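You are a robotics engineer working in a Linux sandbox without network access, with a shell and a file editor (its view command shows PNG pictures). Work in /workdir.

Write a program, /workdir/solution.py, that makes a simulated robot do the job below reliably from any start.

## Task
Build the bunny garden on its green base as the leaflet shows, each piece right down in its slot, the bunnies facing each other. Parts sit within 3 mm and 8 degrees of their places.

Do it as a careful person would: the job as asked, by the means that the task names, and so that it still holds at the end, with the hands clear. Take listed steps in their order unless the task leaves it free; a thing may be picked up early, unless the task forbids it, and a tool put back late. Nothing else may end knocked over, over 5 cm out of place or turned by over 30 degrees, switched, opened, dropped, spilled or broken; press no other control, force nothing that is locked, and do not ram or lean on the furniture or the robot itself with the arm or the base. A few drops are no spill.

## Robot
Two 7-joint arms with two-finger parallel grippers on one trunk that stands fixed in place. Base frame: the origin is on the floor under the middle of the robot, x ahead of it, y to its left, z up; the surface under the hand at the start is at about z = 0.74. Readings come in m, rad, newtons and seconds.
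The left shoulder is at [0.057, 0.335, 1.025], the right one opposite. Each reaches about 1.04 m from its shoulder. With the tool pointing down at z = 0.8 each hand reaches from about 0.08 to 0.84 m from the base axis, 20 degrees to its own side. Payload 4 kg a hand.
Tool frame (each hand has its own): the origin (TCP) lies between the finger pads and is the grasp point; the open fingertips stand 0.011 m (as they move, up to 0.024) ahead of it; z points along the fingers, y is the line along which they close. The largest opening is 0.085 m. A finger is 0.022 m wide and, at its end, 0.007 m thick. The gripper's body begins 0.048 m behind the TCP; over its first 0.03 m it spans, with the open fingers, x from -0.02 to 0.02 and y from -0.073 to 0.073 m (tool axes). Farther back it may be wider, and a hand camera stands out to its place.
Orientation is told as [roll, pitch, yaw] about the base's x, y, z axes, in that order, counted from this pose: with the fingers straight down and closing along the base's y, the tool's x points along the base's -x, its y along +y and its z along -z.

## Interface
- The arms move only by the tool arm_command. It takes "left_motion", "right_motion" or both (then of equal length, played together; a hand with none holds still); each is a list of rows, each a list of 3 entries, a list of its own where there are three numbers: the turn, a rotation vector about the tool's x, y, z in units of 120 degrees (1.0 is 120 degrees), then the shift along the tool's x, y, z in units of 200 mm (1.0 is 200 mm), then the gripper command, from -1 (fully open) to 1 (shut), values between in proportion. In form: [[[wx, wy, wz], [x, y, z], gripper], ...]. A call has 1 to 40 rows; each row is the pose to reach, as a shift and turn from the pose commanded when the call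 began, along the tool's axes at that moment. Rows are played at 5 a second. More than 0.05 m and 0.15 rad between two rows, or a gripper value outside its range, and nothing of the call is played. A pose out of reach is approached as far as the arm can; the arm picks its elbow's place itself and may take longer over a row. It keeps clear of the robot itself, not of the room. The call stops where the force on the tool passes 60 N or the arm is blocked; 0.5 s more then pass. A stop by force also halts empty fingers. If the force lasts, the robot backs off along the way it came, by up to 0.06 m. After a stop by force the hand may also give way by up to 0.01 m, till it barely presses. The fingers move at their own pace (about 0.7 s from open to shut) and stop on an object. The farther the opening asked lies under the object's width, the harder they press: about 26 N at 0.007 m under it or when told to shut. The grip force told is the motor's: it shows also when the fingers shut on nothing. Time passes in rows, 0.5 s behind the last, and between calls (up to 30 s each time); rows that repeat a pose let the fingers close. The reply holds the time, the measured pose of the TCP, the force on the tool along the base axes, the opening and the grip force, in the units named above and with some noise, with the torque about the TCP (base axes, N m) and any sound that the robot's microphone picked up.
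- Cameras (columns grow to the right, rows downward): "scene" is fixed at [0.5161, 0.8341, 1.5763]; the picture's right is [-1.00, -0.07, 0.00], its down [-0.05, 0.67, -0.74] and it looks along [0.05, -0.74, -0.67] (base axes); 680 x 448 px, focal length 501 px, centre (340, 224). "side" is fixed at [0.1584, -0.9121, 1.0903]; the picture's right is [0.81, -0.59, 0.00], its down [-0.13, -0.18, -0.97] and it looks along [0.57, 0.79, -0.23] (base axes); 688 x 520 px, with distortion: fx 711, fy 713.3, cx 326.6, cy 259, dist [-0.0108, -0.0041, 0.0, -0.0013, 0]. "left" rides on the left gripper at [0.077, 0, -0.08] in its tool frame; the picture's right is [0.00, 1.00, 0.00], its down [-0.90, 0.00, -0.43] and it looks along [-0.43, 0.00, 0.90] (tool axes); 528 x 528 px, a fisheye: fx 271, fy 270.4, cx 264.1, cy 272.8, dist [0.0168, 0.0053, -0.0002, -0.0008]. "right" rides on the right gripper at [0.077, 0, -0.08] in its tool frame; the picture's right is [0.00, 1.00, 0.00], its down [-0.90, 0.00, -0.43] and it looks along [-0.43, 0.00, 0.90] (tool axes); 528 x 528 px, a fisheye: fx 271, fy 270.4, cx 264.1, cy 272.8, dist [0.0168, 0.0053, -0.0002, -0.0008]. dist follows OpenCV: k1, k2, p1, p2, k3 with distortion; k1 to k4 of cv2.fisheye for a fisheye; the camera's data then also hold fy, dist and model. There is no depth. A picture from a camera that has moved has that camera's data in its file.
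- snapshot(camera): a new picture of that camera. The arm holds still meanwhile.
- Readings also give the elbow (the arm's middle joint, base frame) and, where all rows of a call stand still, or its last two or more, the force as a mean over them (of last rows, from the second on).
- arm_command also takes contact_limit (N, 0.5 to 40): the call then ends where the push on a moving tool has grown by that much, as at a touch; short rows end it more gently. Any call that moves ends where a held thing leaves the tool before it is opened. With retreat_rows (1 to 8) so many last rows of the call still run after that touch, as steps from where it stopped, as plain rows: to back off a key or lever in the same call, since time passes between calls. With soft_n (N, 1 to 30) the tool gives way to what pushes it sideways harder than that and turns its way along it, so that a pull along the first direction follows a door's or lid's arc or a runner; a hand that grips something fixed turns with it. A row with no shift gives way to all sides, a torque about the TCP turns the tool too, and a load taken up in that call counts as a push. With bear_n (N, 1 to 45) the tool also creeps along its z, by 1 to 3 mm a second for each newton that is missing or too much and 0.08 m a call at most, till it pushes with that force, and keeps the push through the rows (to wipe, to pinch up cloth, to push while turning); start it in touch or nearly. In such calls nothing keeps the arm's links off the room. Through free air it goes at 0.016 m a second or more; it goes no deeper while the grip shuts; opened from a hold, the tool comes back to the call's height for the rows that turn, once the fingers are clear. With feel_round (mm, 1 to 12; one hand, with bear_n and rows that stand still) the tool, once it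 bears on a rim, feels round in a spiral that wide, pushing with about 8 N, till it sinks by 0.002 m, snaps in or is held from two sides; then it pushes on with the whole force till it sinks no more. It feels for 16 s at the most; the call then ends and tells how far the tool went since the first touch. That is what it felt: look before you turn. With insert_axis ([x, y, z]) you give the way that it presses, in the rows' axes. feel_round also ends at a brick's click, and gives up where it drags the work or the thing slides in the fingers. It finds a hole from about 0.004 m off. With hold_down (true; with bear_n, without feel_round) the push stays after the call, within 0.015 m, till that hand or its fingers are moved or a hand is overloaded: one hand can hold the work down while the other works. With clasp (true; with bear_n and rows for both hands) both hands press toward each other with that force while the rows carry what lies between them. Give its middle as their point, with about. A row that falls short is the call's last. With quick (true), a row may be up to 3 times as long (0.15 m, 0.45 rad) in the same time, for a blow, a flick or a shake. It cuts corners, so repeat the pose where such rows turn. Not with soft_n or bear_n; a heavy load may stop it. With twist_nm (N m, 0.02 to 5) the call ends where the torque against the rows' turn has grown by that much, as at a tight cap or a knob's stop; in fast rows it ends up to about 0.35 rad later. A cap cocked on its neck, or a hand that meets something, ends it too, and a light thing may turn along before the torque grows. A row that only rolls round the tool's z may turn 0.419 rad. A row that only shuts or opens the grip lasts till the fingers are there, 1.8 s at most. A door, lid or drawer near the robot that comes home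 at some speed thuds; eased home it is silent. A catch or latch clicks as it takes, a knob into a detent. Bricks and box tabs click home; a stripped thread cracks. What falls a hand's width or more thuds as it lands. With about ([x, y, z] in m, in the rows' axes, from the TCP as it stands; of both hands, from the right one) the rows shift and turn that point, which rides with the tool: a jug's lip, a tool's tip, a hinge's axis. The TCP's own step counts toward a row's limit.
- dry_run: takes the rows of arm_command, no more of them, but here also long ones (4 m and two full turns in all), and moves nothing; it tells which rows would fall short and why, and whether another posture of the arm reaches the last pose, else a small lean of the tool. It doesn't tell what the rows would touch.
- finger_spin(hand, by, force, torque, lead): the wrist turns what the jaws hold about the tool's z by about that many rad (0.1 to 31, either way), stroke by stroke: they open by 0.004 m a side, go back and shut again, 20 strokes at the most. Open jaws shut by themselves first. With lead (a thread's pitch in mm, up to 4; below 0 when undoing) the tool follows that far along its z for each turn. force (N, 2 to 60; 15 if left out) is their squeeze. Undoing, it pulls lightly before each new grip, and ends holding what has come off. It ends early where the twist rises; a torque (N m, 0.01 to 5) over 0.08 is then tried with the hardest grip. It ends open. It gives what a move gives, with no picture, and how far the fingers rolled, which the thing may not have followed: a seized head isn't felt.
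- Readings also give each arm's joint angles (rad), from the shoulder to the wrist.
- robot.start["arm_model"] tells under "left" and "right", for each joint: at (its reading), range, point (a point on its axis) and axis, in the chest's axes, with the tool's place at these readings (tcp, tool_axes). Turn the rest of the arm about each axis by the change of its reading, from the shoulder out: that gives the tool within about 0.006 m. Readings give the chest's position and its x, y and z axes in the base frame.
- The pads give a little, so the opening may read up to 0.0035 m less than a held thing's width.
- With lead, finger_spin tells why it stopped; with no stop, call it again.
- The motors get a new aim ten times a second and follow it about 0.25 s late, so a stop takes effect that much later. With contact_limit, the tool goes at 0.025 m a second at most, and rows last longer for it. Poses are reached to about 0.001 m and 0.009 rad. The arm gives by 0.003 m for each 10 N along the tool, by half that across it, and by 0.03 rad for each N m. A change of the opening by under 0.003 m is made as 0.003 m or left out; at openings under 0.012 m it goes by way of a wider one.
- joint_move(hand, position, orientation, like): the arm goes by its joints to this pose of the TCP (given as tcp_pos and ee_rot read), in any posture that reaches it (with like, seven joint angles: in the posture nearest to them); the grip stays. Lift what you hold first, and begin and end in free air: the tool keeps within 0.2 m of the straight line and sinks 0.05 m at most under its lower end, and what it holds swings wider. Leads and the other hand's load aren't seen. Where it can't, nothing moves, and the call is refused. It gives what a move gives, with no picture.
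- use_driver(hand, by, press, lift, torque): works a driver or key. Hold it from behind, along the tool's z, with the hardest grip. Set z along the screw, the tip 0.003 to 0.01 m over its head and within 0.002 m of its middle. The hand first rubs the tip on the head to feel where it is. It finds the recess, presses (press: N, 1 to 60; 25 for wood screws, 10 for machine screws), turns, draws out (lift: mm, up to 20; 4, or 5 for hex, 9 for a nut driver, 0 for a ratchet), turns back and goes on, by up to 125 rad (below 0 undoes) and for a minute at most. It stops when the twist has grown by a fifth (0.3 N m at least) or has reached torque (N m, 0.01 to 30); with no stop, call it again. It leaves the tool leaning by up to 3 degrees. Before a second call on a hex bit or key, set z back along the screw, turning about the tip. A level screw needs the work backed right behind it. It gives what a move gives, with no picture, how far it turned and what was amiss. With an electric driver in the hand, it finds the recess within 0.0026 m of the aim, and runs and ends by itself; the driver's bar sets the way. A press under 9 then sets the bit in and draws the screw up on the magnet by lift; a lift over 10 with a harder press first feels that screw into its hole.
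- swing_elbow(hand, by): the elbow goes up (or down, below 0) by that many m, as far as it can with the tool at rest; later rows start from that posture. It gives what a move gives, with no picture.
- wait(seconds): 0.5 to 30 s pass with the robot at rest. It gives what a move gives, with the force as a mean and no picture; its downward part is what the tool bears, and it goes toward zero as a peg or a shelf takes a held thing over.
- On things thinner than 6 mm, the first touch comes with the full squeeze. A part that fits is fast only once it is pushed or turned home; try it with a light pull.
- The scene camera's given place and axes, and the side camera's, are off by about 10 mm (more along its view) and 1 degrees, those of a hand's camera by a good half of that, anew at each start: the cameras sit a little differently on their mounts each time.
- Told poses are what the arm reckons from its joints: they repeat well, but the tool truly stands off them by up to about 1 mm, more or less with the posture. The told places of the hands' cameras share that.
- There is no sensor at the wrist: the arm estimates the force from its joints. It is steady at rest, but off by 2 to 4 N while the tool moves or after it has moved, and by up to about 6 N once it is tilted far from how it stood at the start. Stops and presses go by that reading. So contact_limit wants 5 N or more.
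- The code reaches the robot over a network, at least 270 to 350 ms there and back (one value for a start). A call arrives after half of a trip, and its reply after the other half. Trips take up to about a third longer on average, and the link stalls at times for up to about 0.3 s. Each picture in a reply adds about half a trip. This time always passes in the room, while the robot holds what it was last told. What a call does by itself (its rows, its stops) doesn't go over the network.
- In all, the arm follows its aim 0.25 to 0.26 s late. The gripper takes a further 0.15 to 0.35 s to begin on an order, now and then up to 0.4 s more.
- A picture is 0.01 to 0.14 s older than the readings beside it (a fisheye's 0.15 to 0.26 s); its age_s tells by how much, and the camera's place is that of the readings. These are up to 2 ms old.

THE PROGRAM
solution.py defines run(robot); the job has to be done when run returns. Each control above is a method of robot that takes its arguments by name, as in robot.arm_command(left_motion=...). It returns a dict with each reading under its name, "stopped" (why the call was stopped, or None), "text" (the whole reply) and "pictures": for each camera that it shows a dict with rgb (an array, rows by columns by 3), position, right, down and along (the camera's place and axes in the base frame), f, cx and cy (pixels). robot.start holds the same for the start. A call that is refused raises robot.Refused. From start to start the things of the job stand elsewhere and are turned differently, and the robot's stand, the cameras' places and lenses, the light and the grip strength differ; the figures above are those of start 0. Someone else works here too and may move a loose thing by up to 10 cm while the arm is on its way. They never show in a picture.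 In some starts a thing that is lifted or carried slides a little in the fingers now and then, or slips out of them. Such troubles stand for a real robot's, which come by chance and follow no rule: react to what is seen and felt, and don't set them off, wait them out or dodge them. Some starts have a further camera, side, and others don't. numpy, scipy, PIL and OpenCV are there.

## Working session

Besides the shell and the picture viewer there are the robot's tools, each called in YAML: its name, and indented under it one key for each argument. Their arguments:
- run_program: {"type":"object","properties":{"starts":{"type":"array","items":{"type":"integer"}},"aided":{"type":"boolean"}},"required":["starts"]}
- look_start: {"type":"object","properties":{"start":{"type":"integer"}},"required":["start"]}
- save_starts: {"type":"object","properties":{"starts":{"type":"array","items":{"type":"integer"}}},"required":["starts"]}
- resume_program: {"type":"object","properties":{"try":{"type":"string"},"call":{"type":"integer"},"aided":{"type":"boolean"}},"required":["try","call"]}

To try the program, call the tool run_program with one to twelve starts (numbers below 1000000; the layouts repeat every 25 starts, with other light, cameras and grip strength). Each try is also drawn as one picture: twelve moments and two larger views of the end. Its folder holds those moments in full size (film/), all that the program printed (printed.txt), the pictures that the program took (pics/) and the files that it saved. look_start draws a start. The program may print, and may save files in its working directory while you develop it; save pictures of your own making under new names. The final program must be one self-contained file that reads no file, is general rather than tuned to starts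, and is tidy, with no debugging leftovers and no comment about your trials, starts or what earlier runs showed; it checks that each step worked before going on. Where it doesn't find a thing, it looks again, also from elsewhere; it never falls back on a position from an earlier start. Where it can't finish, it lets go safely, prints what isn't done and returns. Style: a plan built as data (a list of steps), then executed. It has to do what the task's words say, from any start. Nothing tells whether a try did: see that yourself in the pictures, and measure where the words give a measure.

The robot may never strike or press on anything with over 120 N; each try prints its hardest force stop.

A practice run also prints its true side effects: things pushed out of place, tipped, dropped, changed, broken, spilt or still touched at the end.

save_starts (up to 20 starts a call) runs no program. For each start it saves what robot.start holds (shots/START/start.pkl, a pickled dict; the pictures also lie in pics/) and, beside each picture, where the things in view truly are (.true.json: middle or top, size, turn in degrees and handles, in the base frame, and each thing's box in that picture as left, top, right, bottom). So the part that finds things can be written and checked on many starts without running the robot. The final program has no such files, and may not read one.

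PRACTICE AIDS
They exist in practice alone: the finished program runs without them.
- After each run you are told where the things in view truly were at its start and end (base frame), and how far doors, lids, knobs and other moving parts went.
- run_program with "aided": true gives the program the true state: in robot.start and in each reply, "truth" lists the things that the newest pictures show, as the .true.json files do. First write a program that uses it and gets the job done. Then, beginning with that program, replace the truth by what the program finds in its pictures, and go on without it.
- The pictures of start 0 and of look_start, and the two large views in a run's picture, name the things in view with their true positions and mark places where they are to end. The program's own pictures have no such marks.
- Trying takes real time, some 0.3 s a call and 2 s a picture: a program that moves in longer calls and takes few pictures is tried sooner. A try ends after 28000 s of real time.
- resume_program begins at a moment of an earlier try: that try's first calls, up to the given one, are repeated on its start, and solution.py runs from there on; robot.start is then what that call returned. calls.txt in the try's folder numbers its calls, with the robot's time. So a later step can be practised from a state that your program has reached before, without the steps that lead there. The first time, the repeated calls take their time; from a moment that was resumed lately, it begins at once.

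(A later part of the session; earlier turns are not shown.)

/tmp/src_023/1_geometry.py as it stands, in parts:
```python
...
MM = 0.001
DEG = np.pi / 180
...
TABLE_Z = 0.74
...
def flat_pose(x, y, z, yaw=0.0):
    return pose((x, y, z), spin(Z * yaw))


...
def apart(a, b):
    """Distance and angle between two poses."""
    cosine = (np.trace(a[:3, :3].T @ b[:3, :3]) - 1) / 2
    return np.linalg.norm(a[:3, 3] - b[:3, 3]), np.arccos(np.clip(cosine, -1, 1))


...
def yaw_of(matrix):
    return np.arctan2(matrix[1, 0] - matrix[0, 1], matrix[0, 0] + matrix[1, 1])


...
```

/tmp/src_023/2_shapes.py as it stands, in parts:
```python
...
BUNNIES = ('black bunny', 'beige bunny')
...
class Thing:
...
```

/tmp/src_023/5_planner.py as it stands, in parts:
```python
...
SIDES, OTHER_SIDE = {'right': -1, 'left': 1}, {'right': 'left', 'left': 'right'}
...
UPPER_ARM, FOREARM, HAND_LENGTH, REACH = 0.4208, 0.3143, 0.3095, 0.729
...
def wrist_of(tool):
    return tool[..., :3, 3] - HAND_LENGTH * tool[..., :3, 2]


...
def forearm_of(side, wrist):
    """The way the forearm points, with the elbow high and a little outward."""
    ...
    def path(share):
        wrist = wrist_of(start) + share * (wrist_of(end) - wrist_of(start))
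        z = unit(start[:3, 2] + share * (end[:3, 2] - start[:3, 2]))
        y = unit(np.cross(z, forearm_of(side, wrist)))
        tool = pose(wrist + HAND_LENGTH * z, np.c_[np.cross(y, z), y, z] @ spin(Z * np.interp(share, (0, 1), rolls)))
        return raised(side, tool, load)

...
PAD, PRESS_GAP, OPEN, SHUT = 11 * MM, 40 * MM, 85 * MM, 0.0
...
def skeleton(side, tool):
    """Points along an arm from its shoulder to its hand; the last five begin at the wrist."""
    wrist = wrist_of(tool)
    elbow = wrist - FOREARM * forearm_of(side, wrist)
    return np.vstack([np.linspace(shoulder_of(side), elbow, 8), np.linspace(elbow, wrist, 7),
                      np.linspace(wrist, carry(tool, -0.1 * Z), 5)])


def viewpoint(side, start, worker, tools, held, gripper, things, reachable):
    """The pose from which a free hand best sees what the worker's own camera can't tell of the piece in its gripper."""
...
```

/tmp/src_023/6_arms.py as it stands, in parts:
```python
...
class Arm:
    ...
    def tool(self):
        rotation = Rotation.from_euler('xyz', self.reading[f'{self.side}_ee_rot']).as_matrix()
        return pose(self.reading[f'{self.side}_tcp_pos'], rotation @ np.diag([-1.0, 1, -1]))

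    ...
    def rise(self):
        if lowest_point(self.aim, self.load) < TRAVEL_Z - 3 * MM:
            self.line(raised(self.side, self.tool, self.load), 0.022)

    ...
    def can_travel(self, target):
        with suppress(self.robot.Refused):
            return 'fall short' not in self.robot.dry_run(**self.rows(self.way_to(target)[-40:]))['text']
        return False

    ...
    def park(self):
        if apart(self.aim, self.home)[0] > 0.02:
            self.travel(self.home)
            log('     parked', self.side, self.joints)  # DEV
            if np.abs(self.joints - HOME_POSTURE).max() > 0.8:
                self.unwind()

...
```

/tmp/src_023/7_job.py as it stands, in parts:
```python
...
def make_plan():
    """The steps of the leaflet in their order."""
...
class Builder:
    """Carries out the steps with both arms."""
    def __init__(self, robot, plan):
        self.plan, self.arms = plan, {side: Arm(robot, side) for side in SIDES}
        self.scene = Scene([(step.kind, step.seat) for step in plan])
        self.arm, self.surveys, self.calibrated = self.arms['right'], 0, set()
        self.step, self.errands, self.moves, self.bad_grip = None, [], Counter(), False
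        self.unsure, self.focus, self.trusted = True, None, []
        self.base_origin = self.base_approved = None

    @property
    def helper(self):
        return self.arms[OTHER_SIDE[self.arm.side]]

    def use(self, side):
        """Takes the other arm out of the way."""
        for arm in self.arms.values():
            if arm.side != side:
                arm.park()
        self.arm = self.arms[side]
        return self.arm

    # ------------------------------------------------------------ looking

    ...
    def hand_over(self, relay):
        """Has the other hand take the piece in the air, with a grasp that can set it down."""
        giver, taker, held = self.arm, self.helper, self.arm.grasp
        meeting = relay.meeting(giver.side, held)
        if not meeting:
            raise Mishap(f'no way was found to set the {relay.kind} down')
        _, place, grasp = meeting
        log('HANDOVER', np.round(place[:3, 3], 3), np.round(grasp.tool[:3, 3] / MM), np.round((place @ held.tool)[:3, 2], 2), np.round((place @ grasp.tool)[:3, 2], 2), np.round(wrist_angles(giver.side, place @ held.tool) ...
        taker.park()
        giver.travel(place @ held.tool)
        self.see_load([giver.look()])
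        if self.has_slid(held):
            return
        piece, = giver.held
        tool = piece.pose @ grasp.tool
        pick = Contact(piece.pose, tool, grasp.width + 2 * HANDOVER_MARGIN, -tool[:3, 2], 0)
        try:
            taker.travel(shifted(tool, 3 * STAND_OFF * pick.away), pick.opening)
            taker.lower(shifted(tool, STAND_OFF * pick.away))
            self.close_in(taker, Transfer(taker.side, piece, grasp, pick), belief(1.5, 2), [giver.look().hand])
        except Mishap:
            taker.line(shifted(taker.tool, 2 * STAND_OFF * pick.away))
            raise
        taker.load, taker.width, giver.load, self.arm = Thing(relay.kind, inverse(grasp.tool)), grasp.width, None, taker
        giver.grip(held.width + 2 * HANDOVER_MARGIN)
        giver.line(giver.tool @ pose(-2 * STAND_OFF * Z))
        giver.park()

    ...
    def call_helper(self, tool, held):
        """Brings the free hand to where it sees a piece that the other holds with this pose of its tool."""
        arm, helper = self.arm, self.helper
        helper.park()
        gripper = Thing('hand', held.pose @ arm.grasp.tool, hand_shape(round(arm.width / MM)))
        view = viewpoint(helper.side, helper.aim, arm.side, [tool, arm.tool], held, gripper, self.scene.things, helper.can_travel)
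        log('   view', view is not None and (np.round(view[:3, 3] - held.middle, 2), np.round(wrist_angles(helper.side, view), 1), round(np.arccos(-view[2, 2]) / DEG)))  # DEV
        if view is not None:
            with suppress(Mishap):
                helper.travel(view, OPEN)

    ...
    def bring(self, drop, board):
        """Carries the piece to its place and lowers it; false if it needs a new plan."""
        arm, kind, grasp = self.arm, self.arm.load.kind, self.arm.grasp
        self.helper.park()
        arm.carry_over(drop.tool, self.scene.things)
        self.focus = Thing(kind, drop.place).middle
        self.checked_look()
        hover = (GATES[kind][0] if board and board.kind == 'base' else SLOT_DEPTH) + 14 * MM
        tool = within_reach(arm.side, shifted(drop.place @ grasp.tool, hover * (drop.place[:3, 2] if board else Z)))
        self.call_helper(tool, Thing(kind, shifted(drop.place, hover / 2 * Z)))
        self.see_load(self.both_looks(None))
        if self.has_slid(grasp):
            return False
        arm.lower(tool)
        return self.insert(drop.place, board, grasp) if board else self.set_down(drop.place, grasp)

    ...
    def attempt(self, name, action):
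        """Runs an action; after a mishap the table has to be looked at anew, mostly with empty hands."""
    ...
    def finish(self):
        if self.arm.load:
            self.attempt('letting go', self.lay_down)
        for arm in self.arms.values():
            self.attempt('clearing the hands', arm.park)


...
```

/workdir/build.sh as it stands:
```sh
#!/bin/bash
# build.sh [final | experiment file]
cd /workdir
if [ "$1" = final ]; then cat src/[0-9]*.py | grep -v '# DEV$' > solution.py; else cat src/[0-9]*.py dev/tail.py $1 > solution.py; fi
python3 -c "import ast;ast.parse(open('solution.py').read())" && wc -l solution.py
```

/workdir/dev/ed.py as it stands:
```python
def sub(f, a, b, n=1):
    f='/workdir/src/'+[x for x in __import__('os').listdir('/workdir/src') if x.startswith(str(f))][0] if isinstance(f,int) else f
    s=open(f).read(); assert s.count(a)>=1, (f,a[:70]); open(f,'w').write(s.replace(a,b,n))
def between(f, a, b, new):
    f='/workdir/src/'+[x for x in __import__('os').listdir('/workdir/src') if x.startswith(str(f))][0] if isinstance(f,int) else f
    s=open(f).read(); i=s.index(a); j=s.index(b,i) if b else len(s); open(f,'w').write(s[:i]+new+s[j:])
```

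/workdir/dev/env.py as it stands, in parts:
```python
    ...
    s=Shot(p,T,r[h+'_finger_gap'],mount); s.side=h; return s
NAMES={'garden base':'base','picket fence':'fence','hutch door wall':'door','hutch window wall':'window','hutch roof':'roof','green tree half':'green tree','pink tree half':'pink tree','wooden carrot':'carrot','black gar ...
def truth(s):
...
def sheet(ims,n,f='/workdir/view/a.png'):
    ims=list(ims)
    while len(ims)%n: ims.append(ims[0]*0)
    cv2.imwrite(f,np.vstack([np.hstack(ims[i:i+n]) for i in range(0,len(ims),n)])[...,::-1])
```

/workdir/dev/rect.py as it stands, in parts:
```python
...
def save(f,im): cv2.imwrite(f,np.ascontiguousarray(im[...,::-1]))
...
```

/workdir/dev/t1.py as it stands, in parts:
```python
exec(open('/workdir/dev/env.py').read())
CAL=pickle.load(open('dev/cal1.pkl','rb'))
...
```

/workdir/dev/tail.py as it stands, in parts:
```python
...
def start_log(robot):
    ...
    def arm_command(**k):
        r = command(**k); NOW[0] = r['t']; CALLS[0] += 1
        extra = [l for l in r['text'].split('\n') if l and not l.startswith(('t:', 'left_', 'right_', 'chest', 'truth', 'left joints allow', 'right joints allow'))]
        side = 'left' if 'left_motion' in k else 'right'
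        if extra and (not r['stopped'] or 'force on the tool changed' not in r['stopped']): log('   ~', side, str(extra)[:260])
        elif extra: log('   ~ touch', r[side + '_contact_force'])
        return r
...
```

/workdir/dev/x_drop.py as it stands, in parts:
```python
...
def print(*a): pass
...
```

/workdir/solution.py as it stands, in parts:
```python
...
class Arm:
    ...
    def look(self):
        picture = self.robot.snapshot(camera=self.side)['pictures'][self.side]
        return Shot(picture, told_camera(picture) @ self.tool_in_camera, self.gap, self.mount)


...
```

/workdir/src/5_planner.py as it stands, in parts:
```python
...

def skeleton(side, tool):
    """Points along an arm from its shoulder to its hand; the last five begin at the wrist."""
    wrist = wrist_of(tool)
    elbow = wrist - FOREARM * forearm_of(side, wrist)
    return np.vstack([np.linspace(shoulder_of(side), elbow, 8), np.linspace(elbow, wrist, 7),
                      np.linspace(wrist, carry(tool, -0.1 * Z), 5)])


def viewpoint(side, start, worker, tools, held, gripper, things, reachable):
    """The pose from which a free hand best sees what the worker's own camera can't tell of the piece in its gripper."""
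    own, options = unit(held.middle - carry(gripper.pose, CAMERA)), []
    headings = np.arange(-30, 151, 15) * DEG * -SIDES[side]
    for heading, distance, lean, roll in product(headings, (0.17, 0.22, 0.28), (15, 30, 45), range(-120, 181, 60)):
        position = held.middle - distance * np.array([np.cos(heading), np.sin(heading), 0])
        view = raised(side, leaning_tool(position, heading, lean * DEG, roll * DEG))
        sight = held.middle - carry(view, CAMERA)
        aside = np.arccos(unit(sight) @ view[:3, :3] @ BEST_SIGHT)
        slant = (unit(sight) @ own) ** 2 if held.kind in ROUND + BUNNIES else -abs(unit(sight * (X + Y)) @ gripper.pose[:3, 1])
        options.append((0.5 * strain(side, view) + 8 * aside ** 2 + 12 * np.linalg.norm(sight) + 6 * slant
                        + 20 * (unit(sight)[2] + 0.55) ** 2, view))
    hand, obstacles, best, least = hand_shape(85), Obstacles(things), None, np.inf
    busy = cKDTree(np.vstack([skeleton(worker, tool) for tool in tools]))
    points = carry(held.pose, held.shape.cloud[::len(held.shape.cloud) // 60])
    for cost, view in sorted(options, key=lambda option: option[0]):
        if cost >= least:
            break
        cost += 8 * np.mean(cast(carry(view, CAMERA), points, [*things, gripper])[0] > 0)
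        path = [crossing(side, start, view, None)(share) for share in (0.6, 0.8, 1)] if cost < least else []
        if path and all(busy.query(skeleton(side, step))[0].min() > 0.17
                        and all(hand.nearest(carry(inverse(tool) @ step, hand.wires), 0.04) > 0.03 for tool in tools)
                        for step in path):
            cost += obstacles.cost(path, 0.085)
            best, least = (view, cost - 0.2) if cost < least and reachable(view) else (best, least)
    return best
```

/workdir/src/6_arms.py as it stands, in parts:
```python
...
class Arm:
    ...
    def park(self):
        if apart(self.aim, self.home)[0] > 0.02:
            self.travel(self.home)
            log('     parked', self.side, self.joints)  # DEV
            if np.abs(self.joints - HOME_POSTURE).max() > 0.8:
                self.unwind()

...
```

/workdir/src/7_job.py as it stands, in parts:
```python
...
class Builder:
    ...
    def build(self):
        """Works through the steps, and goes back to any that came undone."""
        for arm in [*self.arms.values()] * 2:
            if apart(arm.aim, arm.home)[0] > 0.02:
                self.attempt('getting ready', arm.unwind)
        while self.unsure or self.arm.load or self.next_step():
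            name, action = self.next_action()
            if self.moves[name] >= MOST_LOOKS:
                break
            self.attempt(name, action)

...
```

```bash
cd /workdir && ls runs/023_start59 && cat > dev/check.py <<'E'
"""check.py < table : start base(x y yaw) | 4 fences | door window roof green pink (x y z yaw) | 4 carrots (x y z) | black beige; mm"""
exec(open('/workdir/dev/env.py').read())
kinds=['fence']*4+['door','window','roof','green tree','pink tree']+['carrot']*4+['black bunny','beige bunny']
for line in sys.stdin:
    v=[float(x) for x in line.replace('|',' ').replace(',',' ').split()]
    if not v: continue
    s,base,v=int(v[0]),flat_pose(v[1]*MM,v[2]*MM,TABLE_Z,v[3]*DEG),v[4:]; out=[]; used=set()
    for k in kinds:
        n=3 if k=='carrot' else 4; p,v=v[:n],v[n:]
        st=min((st for st in make_plan() if st.kind==k),key=lambda st:np.linalg.norm(Thing(k,base@st.seat).middle/MM-p[:3])); used.add(st.name)
        per=360 if k in BUNNIES else 180
        out.append((np.linalg.norm(Thing(k,base@st.seat).middle/MM-p[:3]),0 if n==3 else abs((p[3]-yaw_of(base@st.seat)/DEG+per/2)%per-per/2),st.name))
    w=max(out); print(s,len(used),'seats; worst %.1f mm (%s), worst turn %.0f deg'%(w[0],w[2],max(o[1] for o in out)))
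E
python dev/check.py <<'E'
67 614 -10 3 | 556 63 779 3, 665 68 779 3, 498 -4 779 93, 729 8 779 -87 | 556 -11 790 3, 554 35 790 -177, 555 12 822 -177, 675 19 807 3, 675 19 807 -87 | 527 -78 780, 560 -76 780, 626 -74 780, 593 -75 780 | 566 -41 776 -178, 684 -61 776 2
59 680 66 -90 | 755 122 779 90, 756 11 779 -90, 691 182 779 0, 692 -50 779 0 | 682 124 790 -89, 728 125 790 -89, 705 124 822 -89, 706 4 807 -90, 706 4 807 0 | 615 90 780, 615 156 780, 615 57 780, 616 122 780 | 650 116 776 90, 626 -3 776 -90
68 619 -101 92 | 546 -160 779 -88, 612 -218 779 2, 541 -49 779 92, 603 14 779 -178 | 620 -160 790 -88, 574 -162 790 -88, 597 -161 822 92, 591 -41 807 -88, 591 -41 807 2 | 686 -156 780, 687 -189 780, 684 -123 780, 683 -90 780 | 650 -151 776 -88, 670 -31 776 92
69 612 -27 -161 | 688 -81 779 19, 584 -116 779 -162, 725 -1 779 -71, 506 -75 779 -71 | 667 -10 790 19, 682 -54 790 19, 674 -32 822 -161, 562 -71 807 19, 562 -71 807 -71 | 614 42 780, 583 31 780, 676 63 780, 645 52 780 | 650 17 776 18, 530 3 776 -161
71 644 6 -81 | 710 72 779 -81, 727 -37 779 -81, 638 122 779 9, 673 -107 779 9 | 637 64 790 -81, 682 71 790 99, 660 67 822 -81, 679 -52 807 -81, 679 -51 807 9 | 582 -13 780, 567 85 780, 572 53 780, 577 19 780 | 607 51 776 98, 601 -70 776 -81
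72 681 -17 -90 | 757 -71 779 -90, 757 39 779 -90, 692 99 779 0, 694 -133 779 0 | 683 41 790 -90, 729 42 790 -90, 707 42 822 -90, 707 -79 807 -90, 707 -78 807 1 | 617 7 780, 617 73 780, 616 40 780, 617 -26 780 | 651 33 776 90, 627 -85 776 -89
73 621 22 166 | 657 -65 779 -13, 550 -39 779 -14, 731 -17 779 76, 506 38 779 76 | 678 6 790 -13, 667 -38 790 167, 672 -15 822 167, 555 11 807 -14, 555 12 807 76 | 724 64 780, 628 87 780, 660 79 780, 692 71 780 | 677 39 776 -13, 568 90 776 166
60 630 129 -167 | 745 143 779 -77, 700 68 779 13, 594 43 779 13, 520 91 779 -77 | 686 140 790 13, 697 95 790 -167, 692 118 822 13, 575 90 807 13, 575 90 807 -77 | 671 204 780, 638 197 780, 703 211 780, 606 189 780 | 672 168 776 13, 551 166 776 -166
61 709 -104 -103 | 795 -67 779 -103, 771 -174 779 -102, 746 7 779 -13, 695 -219 779 -13 | 723 -47 790 -103, 768 -58 790 -103, 746 -52 822 -103, 720 -170 807 -103, 720 -170 807 -13 | 652 -66 779, 644 -98 780, 659 -34 780, 666 -2 780 | 691 -49 776 78, 641 -158 776 -103
64 639 84 168 | 677 -1 779 -12, 569 21 779 168, 750 48 779 78, 523 97 779 -102 | 695 70 790 -12, 686 26 790 168, 691 48 822 -12, 573 71 807 -12, 573 71 807 -101 | 675 142 779, 740 128 780, 708 136 780, 643 149 780 | 694 102 776 -12, 584 151 776 168
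E
python - <<'E'
from PIL import Image, ImageDraw
import glob,os
o=Image.new('RGB',(5*400,2*400))
for i,s in enumerate((67,59,68,69,71,72,73,60,61,64)):
    fs=sorted(glob.glob(f'/workdir/runs/023_start{s}/pics/*.png'),key=lambda f:int(os.path.basename(f).split('_')[0]))
    m=Image.open(fs[-3]).convert('RGB').crop((104,120,424,440)).resize((400,400),Image.LANCZOS); ImageDraw.Draw(m).text((4,4),str(s),fill='yellow'); o.paste(m,(i%5*400,i//5*400))
o.save('/workdir/view/a.png')
E
head -3 runs/023_start59/calls.txt | cut -c1-300; grep -n "joint_move" runs/023_start59/calls.txt | cut -c1-120
```

```text
calls.txt
film
film.png
pics
printed.txt
solution.py
67 15 seats; worst 2.1 mm (carrot 2), worst turn 1 deg
59 15 seats; worst 1.6 mm (carrot 2), worst turn 1 deg
68 15 seats; worst 1.6 mm (beige bunny), worst turn 0 deg
69 15 seats; worst 1.7 mm (roof), worst turn 1 deg
71 15 seats; worst 1.7 mm (roof), worst turn 1 deg
72 15 seats; worst 2.4 mm (roof), worst turn 1 deg
73 15 seats; worst 1.9 mm (green tree), worst turn 1 deg
60 15 seats; worst 1.8 mm (carrot 1), worst turn 1 deg
61 15 seats; worst 1.5 mm (right fence), worst turn 1 deg
64 15 seats; worst 1.6 mm (green tree), worst turn 1 deg
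1 6.8 s joint_move
2 14.1 s joint_move
3 16.1 s arm_command
1:1 6.8 s joint_move
2:2 14.1 s joint_move
312:312 593.7 s joint_move
318:318 600.5 s joint_move
324:324 607.3 s joint_move
338:338 623.6 s joint_move
344:344 630.4 s joint_move
350:350 637.0 s joint_move
356:356 645.6 s joint_move
```

View /workdir/view/a.png

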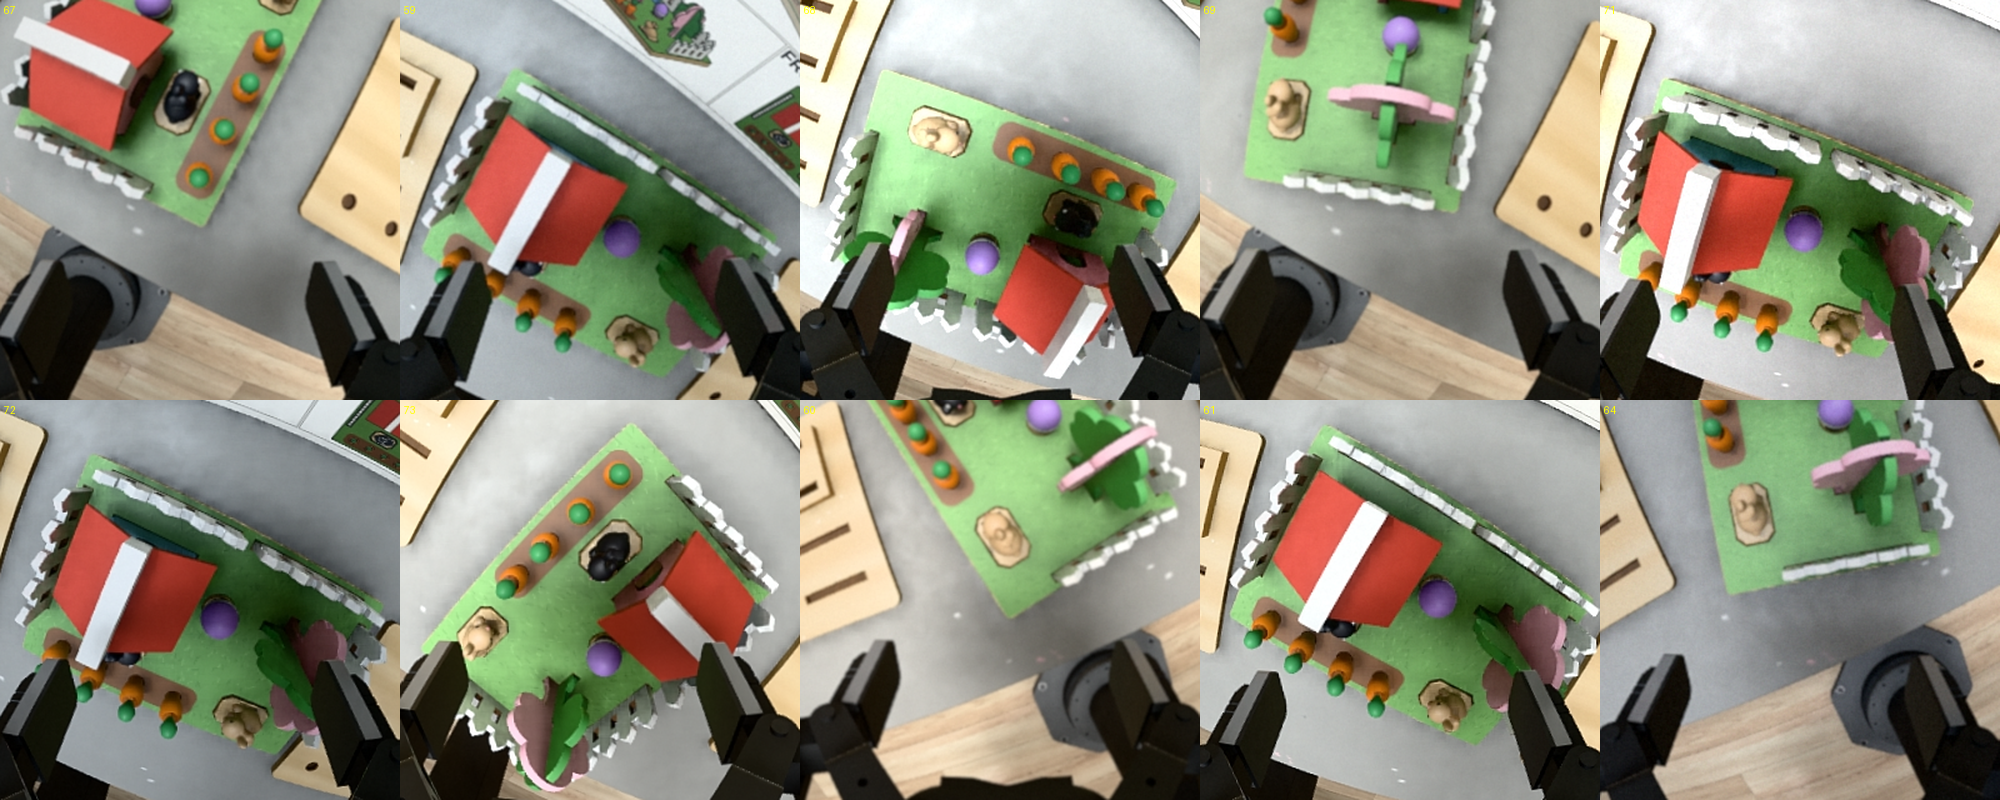

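```bash
cd /workdir && cp solution.py /tmp/solution_023.py
sed -n 284,364p runs/023_start59/calls.txt | awk '{printf "%s:%s:%s ", $1,$2,substr($4,1,4)} END{print ""}'; python - <<'E'
exec(open('/workdir/dev/env.py').read())
fs=sorted((f for f in glob.glob('/workdir/runs/023_start59/pics/*.png') if not os.path.basename(f).startswith('000')),key=lambda f:int(os.path.basename(f).split('_')[0]))
calls=[int(l.split()[0]) for l in open('/workdir/runs/023_start59/calls.txt') if 'snapshot' in l]
print(len(fs),len(calls)); ims=[]
for c,f in zip(calls,fs):
    if 290<c<372:
        print(c,os.path.basename(f)); ims.append(cv2.resize(cv2.imread(f)[...,::-1],(400,400)))
sheet(ims[:10],5)
print(open(fs[5].replace('.png','.json')).read()[:400] if os.path.exists(fs[5].replace('.png','.json')) else 'nojson')
E
```

```text
284:542.9:arm_ 285:547.3:arm_ 286:550.9:arm_ 287:551.3:snap 288:556.5:arm_ 289:556.8:snap 290:558.1:arm_ 291:560.8:arm_ 292:563.1:arm_ 293:564.8:arm_ 294:568.8:arm_ 295:569.2:snap 296:570.0:dry_ 297:570.4:dry_ 298:570.8:dry_ 299:571.1:dry_ 300:571.5:dry_ 301:578.8:arm_ 302:579.2:snap 303:579.8:snap 304:585.5:arm_ 305:585.9:snap 306:586.5:snap 307:588.2:arm_ 308:589.3:arm_ 309:590.4:arm_ 310:591.5:arm_ 311:592.5:arm_ 312:593.7:join 313:594.8:arm_ 314:595.9:arm_ 315:597.0:arm_ 316:598.1:arm_ 317:599.2:arm_ 318:600.5:join 319:601.6:arm_ 320:602.7:arm_ 321:603.8:arm_ 322:604.8:arm_ 323:606.0:arm_ 324:607.3:join 325:608.4:arm_ 326:609.5:arm_ 327:610.6:arm_ 328:611.7:arm_ 329:612.8:arm_ 330:614.3:arm_ 331:615.4:arm_ 332:616.5:arm_ 333:617.5:arm_ 334:619.1:arm_ 335:620.1:arm_ 336:621.3:arm_ 337:622.3:arm_ 338:623.6:join 339:624.7:arm_ 340:625.9:arm_ 341:627.0:arm_ 342:628.1:arm_ 343:629.2:arm_ 344:630.4:join 345:631.5:arm_ 346:632.7:arm_ 347:633.8:arm_ 348:634.8:arm_ 349:635.9:arm_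 350:637.0:join 351:638.1:arm_ 352:639.2:arm_ 353:640.4:arm_ 354:641.4:arm_ 355:642.5:arm_ 356:645.6:join 357:652.1:arm_ 358:658.1:arm_ 359:661.6:arm_ 360:663.7:arm_ 361:665.4:arm_ 362:667.4:arm_ 363:669.3:arm_ 364:674.3:arm_ 
252 252
295 334_right.png
302 341_right.png
303 342_left.png
305 344_right.png
306 345_left.png
366 410_left.png
368 412_left.png
370 414_left.png
{"position": [0.6251, -0.0957, 0.9991], "right": [-0.848, -0.4856, -0.2127], "down": [-0.528, 0.7375, 0.4212], "along": [-0.0476, 0.4694, -0.8817], "f": 271.0, "cx": 264.1, "cy": 272.8, "fy": 270.4, "dist": [0.0168, 0.0053, -0.0002, -0.0008], "model": "fisheye", "age_s": 0.203}
```

View /workdir/view/a.png

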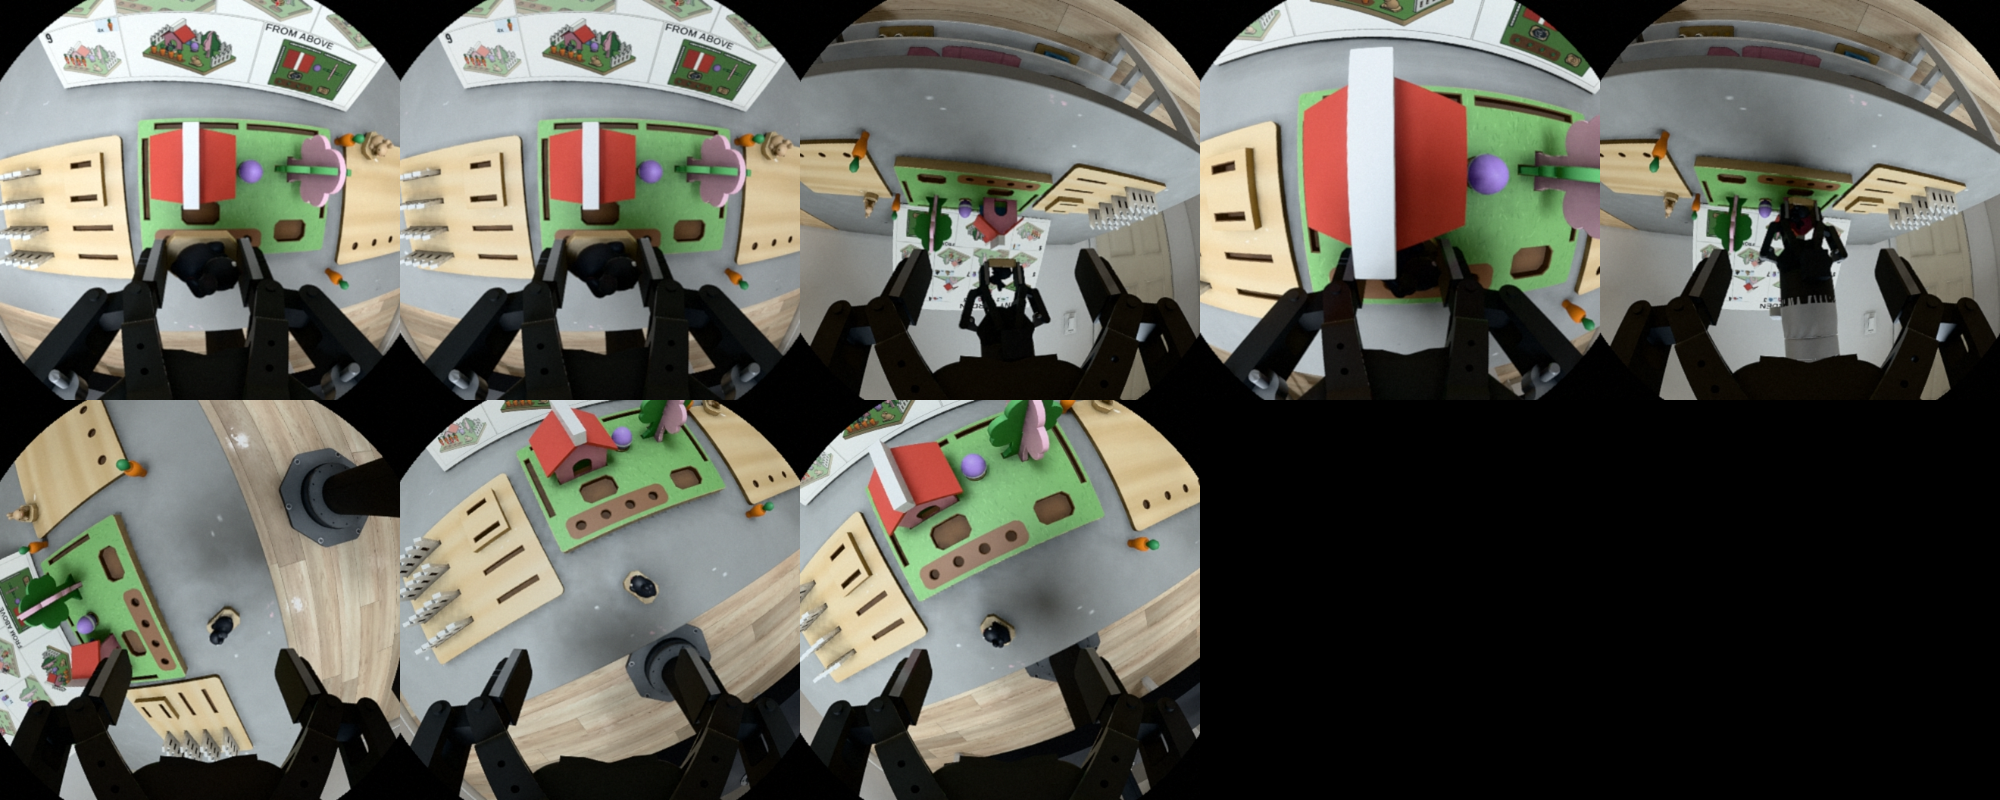

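```bash
cd /workdir && cat > solution.py <<'E'
def run(robot):
    def show(r):
        print('\n'.join(l for l in r['text'].split('\n') if not l.startswith(('chest', 'truth')) and 'allow' not in l and 'moment' not in l and 'grip' not in l)); print('--')
    show(robot.start)
    show(robot.arm_command(left_motion=[[[0,0,0],[0,0,-0.01*k],-1] for k in range(1,6)]))
    show(robot.arm_command(left_motion=[[[0,0,0],[0,0,0.01*k],-1] for k in range(1,6)]))
E
```

```text
(no output)
```

resume_program:
  try: "023_start59"
  call: 308

```text
start 59: the program ran to its end; ended at 593 s after 2 calls; force stops 0; side effects: gd black is still touched; picture: runs/024_start59/film.png
truly, at the start (base frame, m): garden base middle [0.68, 0.066, 0.75], turned -90.0 degrees; picket fence middle [0.575, 0.399, 0.771], turned -87.0 degrees; picket fence middle [0.619, 0.401, 0.771], turned -87.0 degrees; picket fence middle [0.663, 0.403, 0.771], turned -87.0 degrees; picket fence middle [0.707, 0.406, 0.771], turned -87.0 degrees; hutch door wall middle [0.582, 0.265, 0.782], turned -87.0 degrees; hutch window wall middle [0.625, 0.267, 0.782], turned -87.0 degrees; hutch roof middle [0.756, -0.288, 0.771], turned -5.0 degrees; green tree half middle [0.669, 0.269, 0.799], turned -87.0 degrees; pink tree half middle [0.713, 0.271, 0.799], turned -87.0 degrees; wooden carrot middle [0.683, -0.333, 0.769], turned -90.0 degrees; wooden carrot middle [0.548, -0.094, 0.769], turned -84.0 degrees; wooden carrot middle [0.682, -0.415, 0.769], turned -2.0 degrees; wooden carrot middle [0.753, -0.085, 0.769], turned 173.0 degrees; black garden bunny middle [0.653, -0.116, 0.775], turned 162.0 degrees; beige garden bunny middle [0.754, -0.148, 0.775], turned -31.0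 degrees
truly, at the end (base frame, m): garden base middle [0.68, 0.066, 0.75], turned -90.0 degrees; picket fence middle [0.575, 0.399, 0.771], turned -87.0 degrees; picket fence middle [0.619, 0.401, 0.771], turned -87.0 degrees; picket fence middle [0.663, 0.403, 0.771], turned -87.0 degrees; picket fence middle [0.707, 0.405, 0.771], turned -87.0 degrees; hutch door wall middle [0.682, 0.124, 0.79], turned -90.0 degrees; hutch window wall middle [0.728, 0.125, 0.79], turned -90.0 degrees; hutch roof middle [0.706, 0.125, 0.822], turned -90.0 degrees; green tree half middle [0.706, 0.004, 0.807], turned -90.0 degrees; pink tree half middle [0.706, 0.004, 0.807], turned 0.0 degrees; wooden carrot middle [0.683, -0.333, 0.769], turned -90.0 degrees; wooden carrot middle [0.548, -0.094, 0.769], turned -84.0 degrees; wooden carrot middle [0.682, -0.415, 0.769], turned -2.0 degrees; wooden carrot middle [0.753, -0.085, 0.769], turned 173.0 degrees; black garden bunny middle [0.651, 0.115, 0.801], turned 90.0 degrees; beige garden bunny middle [0.754, -0.148, 0.775], turned -31.0 degrees
t: 589.3
left_tcp_pos: [0.4371, 0.0587, 0.9049]
left_ee_rot: [0.0, -0.785, 0.262]
left_contact_force: [1.5, -0.4, 1.1]
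left_finger_gap: 0.0853
left_joint angles: [0.935, 0.524, -0.223, 2.082, 1.297, 0.925, 0.723]
left_elbow: [0.188, 0.1648, 1.39]
left hand out of reach, approached as far as the arm can: row 1 (row 1: the arm would meet the other arm; short by 0.011 m and 0.035 rad)
right_tcp_pos: [0.648, 0.115, 0.8025]
right_ee_rot: [0.0, 0.263, -3.14]
right_contact_force: [-0.1, 0.0, -0.1]
right_finger_gap: 0.044
right_joint angles: [0.864, 1.138, 0.442, 0.806, -0.265, 1.04, -0.595]
right_elbow: [0.313, -0.0429, 1.199]
stops so far: 2
stopped in row 1 (left hand): the arm was blocked (arm near the other arm); the commanded pose is now the measured one
--
t: 590.9
left_tcp_pos: [0.4333, 0.0573, 0.9082]
left_ee_rot: [0.0, -0.785, 0.262]
left_contact_force: [2.2, -0.6, 0.0]
left_finger_gap: 0.0853
left_joint angles: [0.941, 0.515, -0.229, 2.08, 1.283, 0.935, 0.73]
left_elbow: [0.1859, 0.1671, 1.3919]
right_tcp_pos: [0.648, 0.115, 0.8024]
right_ee_rot: [0.0, 0.263, -3.14]
right_contact_force: [-0.3, -0.2, 0.0]
right_finger_gap: 0.044
right_joint angles: [0.864, 1.138, 0.442, 0.806, -0.265, 1.04, -0.595]
right_elbow: [0.313, -0.0429, 1.199]
stops so far: 3
stopped in row 4 (left hand): the arm was blocked (arm near the other arm); the commanded pose is now the measured one
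--
t: 592.7
left_tcp_pos: [0.4404, 0.0592, 0.9007]
left_ee_rot: [0.0, -0.785, 0.26]
left_contact_force: [1.6, -1.1, 1.2]
left_finger_gap: 0.0853
left_joint angles: [0.93, 0.534, -0.218, 2.082, 1.309, 0.918, 0.712]
left_elbow: [0.1919, 0.1629, 1.388]
right_tcp_pos: [0.648, 0.115, 0.8024]
right_ee_rot: [0.0, 0.263, -3.14]
right_contact_force: [-0.3, -0.1, 0.1]
right_finger_gap: 0.044
right_joint angles: [0.864, 1.138, 0.442, 0.806, -0.265, 1.04, -0.595]
right_elbow: [0.313, -0.0429, 1.199]
stops so far: 3
--
```

```bash
cd /workdir && cat > /tmp/e.py <<'E'
exec(open('/workdir/dev/ed.py').read())
sub(5,'''def skeleton(side, tool):
    """Points along an arm from its shoulder to its hand; the last five begin at the wrist."""
    wrist = wrist_of(tool)
    elbow = wrist - FOREARM * forearm_of(side, wrist)
''','''def skeleton(side, tool, elbow=None):
    """Points along an arm from its shoulder to its hand; the last five begin at the wrist."""
    wrist = wrist_of(tool)
    elbow = wrist - FOREARM * forearm_of(side, wrist) if elbow is None else elbow
''')
sub(5,"def viewpoint(side, start, worker, tools, held, gripper, things, reachable):","def viewpoint(side, start, elbow, tools, held, gripper, things, reachable):")
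sub(5,'''    """The pose from which a free hand best sees what the worker's own camera can't tell of the piece in its gripper."""
''','''    """The pose from which a free hand best sees what the other's own camera can't tell of the piece in its gripper.

    It keeps clear of the other arm, which has its elbow at the given point and its tool at any of the given poses.
    """
''')
sub(5,"    busy = cKDTree(np.vstack([skeleton(worker, tool) for tool in tools]))","    busy = cKDTree(np.vstack([skeleton(OTHER_SIDE[side], tool, joint) for tool in tools for joint in (None, elbow)]))")
sub(6,'''    @property
    def grasp(self):''','''    @property
    def elbow(self):
        return np.array(self.reading[f'{self.side}_elbow'])

    @property
    def grasp(self):''')
sub(7,'''        helper.park()
        gripper =''','''        gripper =''')
sub(7,"viewpoint(helper.side, helper.aim, arm.side, ","viewpoint(helper.side, helper.aim, arm.elbow, ")
sub(7,'''    def use(self, side):
        """Takes the other arm out of the way."""
        for arm in self.arms.values():
            if arm.side != side:
                arm.park()
''','''    def park(self, arm):
        """Sends an arm home; if it is blocked, the other one goes up, or at worst home as well."""
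        other = self.arms[OTHER_SIDE[arm.side]]
        for make_way in (other.rise, other.park):
            with suppress(Mishap):
                return arm.park()
            make_way()
        return arm.park()

    def use(self, side):
        """Takes the other arm out of the way."""
        self.park(self.arms[OTHER_SIDE[side]])
''')
sub(7,"self.helper.park()","self.park(self.helper)",9)
sub(7,"taker.park()","self.park(taker)")
sub(7,"giver.park()","self.park(giver)")
sub(7,"self.attempt('clearing the hands', arm.park)","self.attempt('clearing the hands', partial(self.park, arm))")
E
python /tmp/e.py && grep -n "park" src/7_job.py | cut -c1-110; cat > /tmp/x_block.py <<'E'

def run(robot):
    start_log(robot)
    b = Builder(robot, make_plan())
    b.arm = b.arms['right']; b.arm.opening = SHUT
    b.park(b.arms['left'])
    print(b.arms['left'].tool[:3,3], b.arms['right'].tool[:3,3], b.arms['right'].elbow)
    print(open('log.txt').read()[-1500:])
E
./build.sh /tmp/x_block.py
```

```text
61:    def park(self, arm):
64:        for make_way in (other.rise, other.park):
66:                return arm.park()
68:        return arm.park()
72:        self.park(self.arms[OTHER_SIDE[side]])
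300:        self.park(taker)
318:        self.park(giver)
432:        self.park(self.helper)
482:        self.park(self.helper)
533:        self.park(self.helper)
582:            self.attempt('clearing the hands', partial(self.park, arm))
2634 solution.py
```

resume_program:
  try: "023_start59"
  call: 308

```text
start 59: the program ran to its end; ended at 604 s after 8 calls; force stops 0; side effects: gd black is still touched; picture: runs/025_start59/film.png
truly, at the start (base frame, m): garden base middle [0.68, 0.066, 0.75], turned -90.0 degrees; picket fence middle [0.575, 0.399, 0.771], turned -87.0 degrees; picket fence middle [0.619, 0.401, 0.771], turned -87.0 degrees; picket fence middle [0.663, 0.403, 0.771], turned -87.0 degrees; picket fence middle [0.707, 0.406, 0.771], turned -87.0 degrees; hutch door wall middle [0.582, 0.265, 0.782], turned -87.0 degrees; hutch window wall middle [0.625, 0.267, 0.782], turned -87.0 degrees; hutch roof middle [0.756, -0.288, 0.771], turned -5.0 degrees; green tree half middle [0.669, 0.269, 0.799], turned -87.0 degrees; pink tree half middle [0.713, 0.271, 0.799], turned -87.0 degrees; wooden carrot middle [0.683, -0.333, 0.769], turned -90.0 degrees; wooden carrot middle [0.548, -0.094, 0.769], turned -84.0 degrees; wooden carrot middle [0.682, -0.415, 0.769], turned -2.0 degrees; wooden carrot middle [0.753, -0.085, 0.769], turned 173.0 degrees; black garden bunny middle [0.653, -0.116, 0.775], turned 162.0 degrees; beige garden bunny middle [0.754, -0.148, 0.775], turned -31.0 degrees
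truly, at the end (base frame, m): garden base middle [0.68, 0.066, 0.75], turned -90.0 degrees; picket fence middle [0.575, 0.399, 0.771], turned -87.0 degrees; picket fence middle [0.619, 0.401, 0.771], turned -87.0 degrees; picket fence middle [0.663, 0.403, 0.771], turned -87.0 degrees; picket fence middle [0.707, 0.405, 0.771], turned -87.0 degrees; hutch door wall middle [0.682, 0.124, 0.79], turned -90.0 degrees; hutch window wall middle [0.728, 0.125, 0.79], turned -90.0 degrees; hutch roof middle [0.706, 0.125, 0.822], turned -90.0 degrees; green tree half middle [0.706, 0.004, 0.807], turned -90.0 degrees; pink tree half middle [0.706, 0.004, 0.807], turned 0.0 degrees; wooden carrot middle [0.683, -0.333, 0.769], turned -90.0 degrees; wooden carrot middle [0.548, -0.094, 0.769], turned -84.0 degrees; wooden carrot middle [0.682, -0.415, 0.769], turned -2.0 degrees; wooden carrot middle [0.753, -0.085, 0.769], turned 173.0 degrees; black garden bunny middle [0.651, 0.115, 0.801], turned 90.0 degrees; beige garden bunny middle [0.754, -0.148, 0.775], turned -31.0 degrees
[0.42  0.47  1.029] [0.648 0.115 0.802] [ 0.313 -0.043  1.199]
e arm was blocked (arm near the other arm); the commanded pose is 
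   1   591    ~ short left [  17.2 -411.3 -125.1] 166.1 [0.935, 0.524, -0.223, 2.082, 1.295, 0.925, 0.723] [1.3  0.07] 0.498
   2   592    ~ left ['left hand out of reach, approached as far as the arm can: row 1 (row 1: the arm would meet the other arm; short by 0.011 m and 0.035 rad)', 'stops so far: 4', 'stopped in row 1 (left hand): the arm was blocked (arm near the other arm); the commanded pose is 
   2   592    ~ short left [  17.1 -411.2 -125.2] 166.1 [0.935, 0.524, -0.223, 2.082, 1.297, 0.925, 0.723] [1.3  0.07] 0.498
   3   594    ~ left ['left hand out of reach, approached as far as the arm can: row 1 (row 1: the arm would meet the other arm; short by 0.011 m and 0.035 rad)', 'stops so far: 5', 'stopped in row 2 (left hand): the arm was blocked (arm near the other arm); the commanded pose is 
   3   594    ~ short left [  17.1 -411.3 -125.1] 166.1 [0.935, 0.524, -0.223, 2.082, 1.295, 0.927, 0.723] [1.3  0.07] 0.498
   3   594 UNWIND left [ 0.935  0.524 -0.223  2.082  1.295  0.927  0.723]
   4   595    ~ left ['left hand out of reach, approached as far as the arm can: row 1 (row 1: the arm would meet the other arm; short by 0.019 m and 0.0 rad)', 'stops so far: 5']
   4   595    ~ short left [  0.    0.1 -75.2] 0.0 [0.935, 0.524, -0.223, 2.082, 1.297, 0.925, 0.723] [1.22 0.9 ] 0.407
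   5   604    ~ left ['stops so far: 5']
   5   604      parked left [-0.255  0.208  0.15   1.679 -0.035  1.258  0.417]
```

```bash
cd /workdir && cat > /tmp/e.py <<'E'
exec(open('/workdir/dev/ed.py').read())
between(7,"    def park(self, arm):","    def use(self",'''    def park(self, arm):
        """Sends an arm home; if its way is blocked, the other one goes up first, or at worst home as well."""
        other = self.arms[OTHER_SIDE[arm.side]]
        if not arm.at_home and not arm.can_travel(arm.home):
            other.rise()
        try:
            arm.park()
        except Mishap:
            other.park()
            arm.park()

''')
sub(6,'''    @property
    def grasp(self):''','''    @property
    def at_home(self):
        return apart(self.aim, self.home)[0] < 0.02

    @property
    def grasp(self):''')
sub(6,"        if apart(self.aim, self.home)[0] > 0.02:","        if not self.at_home:")
sub(7,"            if apart(arm.aim, arm.home)[0] > 0.02:","            if not arm.at_home:")
E
python /tmp/e.py; sed -i 's/\[-1500:\]/[-900:]/' /tmp/x_block.py; ./build.sh /tmp/x_block.py
```

```text
2640 solution.py
```

resume_program:
  try: "023_start59"
  call: 308

```text
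start 59: the program ran to its end; ended at 600 s after 5 calls; force stops 0; side effects: gd black is still touched; picture: runs/026_start59/film.png
truly, at the start (base frame, m): garden base middle [0.68, 0.066, 0.75], turned -90.0 degrees; picket fence middle [0.575, 0.399, 0.771], turned -87.0 degrees; picket fence middle [0.619, 0.401, 0.771], turned -87.0 degrees; picket fence middle [0.663, 0.403, 0.771], turned -87.0 degrees; picket fence middle [0.707, 0.406, 0.771], turned -87.0 degrees; hutch door wall middle [0.582, 0.265, 0.782], turned -87.0 degrees; hutch window wall middle [0.625, 0.267, 0.782], turned -87.0 degrees; hutch roof middle [0.756, -0.288, 0.771], turned -5.0 degrees; green tree half middle [0.669, 0.269, 0.799], turned -87.0 degrees; pink tree half middle [0.713, 0.271, 0.799], turned -87.0 degrees; wooden carrot middle [0.683, -0.333, 0.769], turned -90.0 degrees; wooden carrot middle [0.548, -0.094, 0.769], turned -84.0 degrees; wooden carrot middle [0.682, -0.415, 0.769], turned -2.0 degrees; wooden carrot middle [0.753, -0.085, 0.769], turned 173.0 degrees; black garden bunny middle [0.653, -0.116, 0.775], turned 162.0 degrees; beige garden bunny middle [0.754, -0.148, 0.775], turned -31.0 degrees
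truly, at the end (base frame, m): garden base middle [0.68, 0.066, 0.75], turned -90.0 degrees; picket fence middle [0.575, 0.399, 0.771], turned -87.0 degrees; picket fence middle [0.619, 0.401, 0.771], turned -87.0 degrees; picket fence middle [0.663, 0.403, 0.771], turned -87.0 degrees; picket fence middle [0.707, 0.405, 0.771], turned -87.0 degrees; hutch door wall middle [0.682, 0.124, 0.79], turned -90.0 degrees; hutch window wall middle [0.728, 0.125, 0.79], turned -90.0 degrees; hutch roof middle [0.706, 0.125, 0.822], turned -90.0 degrees; green tree half middle [0.706, 0.004, 0.807], turned -90.0 degrees; pink tree half middle [0.706, 0.004, 0.807], turned 0.0 degrees; wooden carrot middle [0.683, -0.333, 0.769], turned -90.0 degrees; wooden carrot middle [0.548, -0.094, 0.769], turned -84.0 degrees; wooden carrot middle [0.682, -0.415, 0.769], turned -2.0 degrees; wooden carrot middle [0.753, -0.085, 0.769], turned 173.0 degrees; black garden bunny middle [0.651, 0.115, 0.904], turned 90.0 degrees; beige garden bunny middle [0.754, -0.148, 0.775], turned -31.0 degrees
[0.42  0.471 1.03 ] [0.648 0.114 0.906] [ 0.309 -0.061  1.232]
   1   593    ~ right ['stops so far: 2']
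   2   600    ~ left ['stops so far: 2']
   2   600      parked left [-0.168  0.208  0.255  1.682 -0.052  1.257  0.433]
```

```bash
cd /workdir
./build.sh
```

```text
2632 solution.py
```

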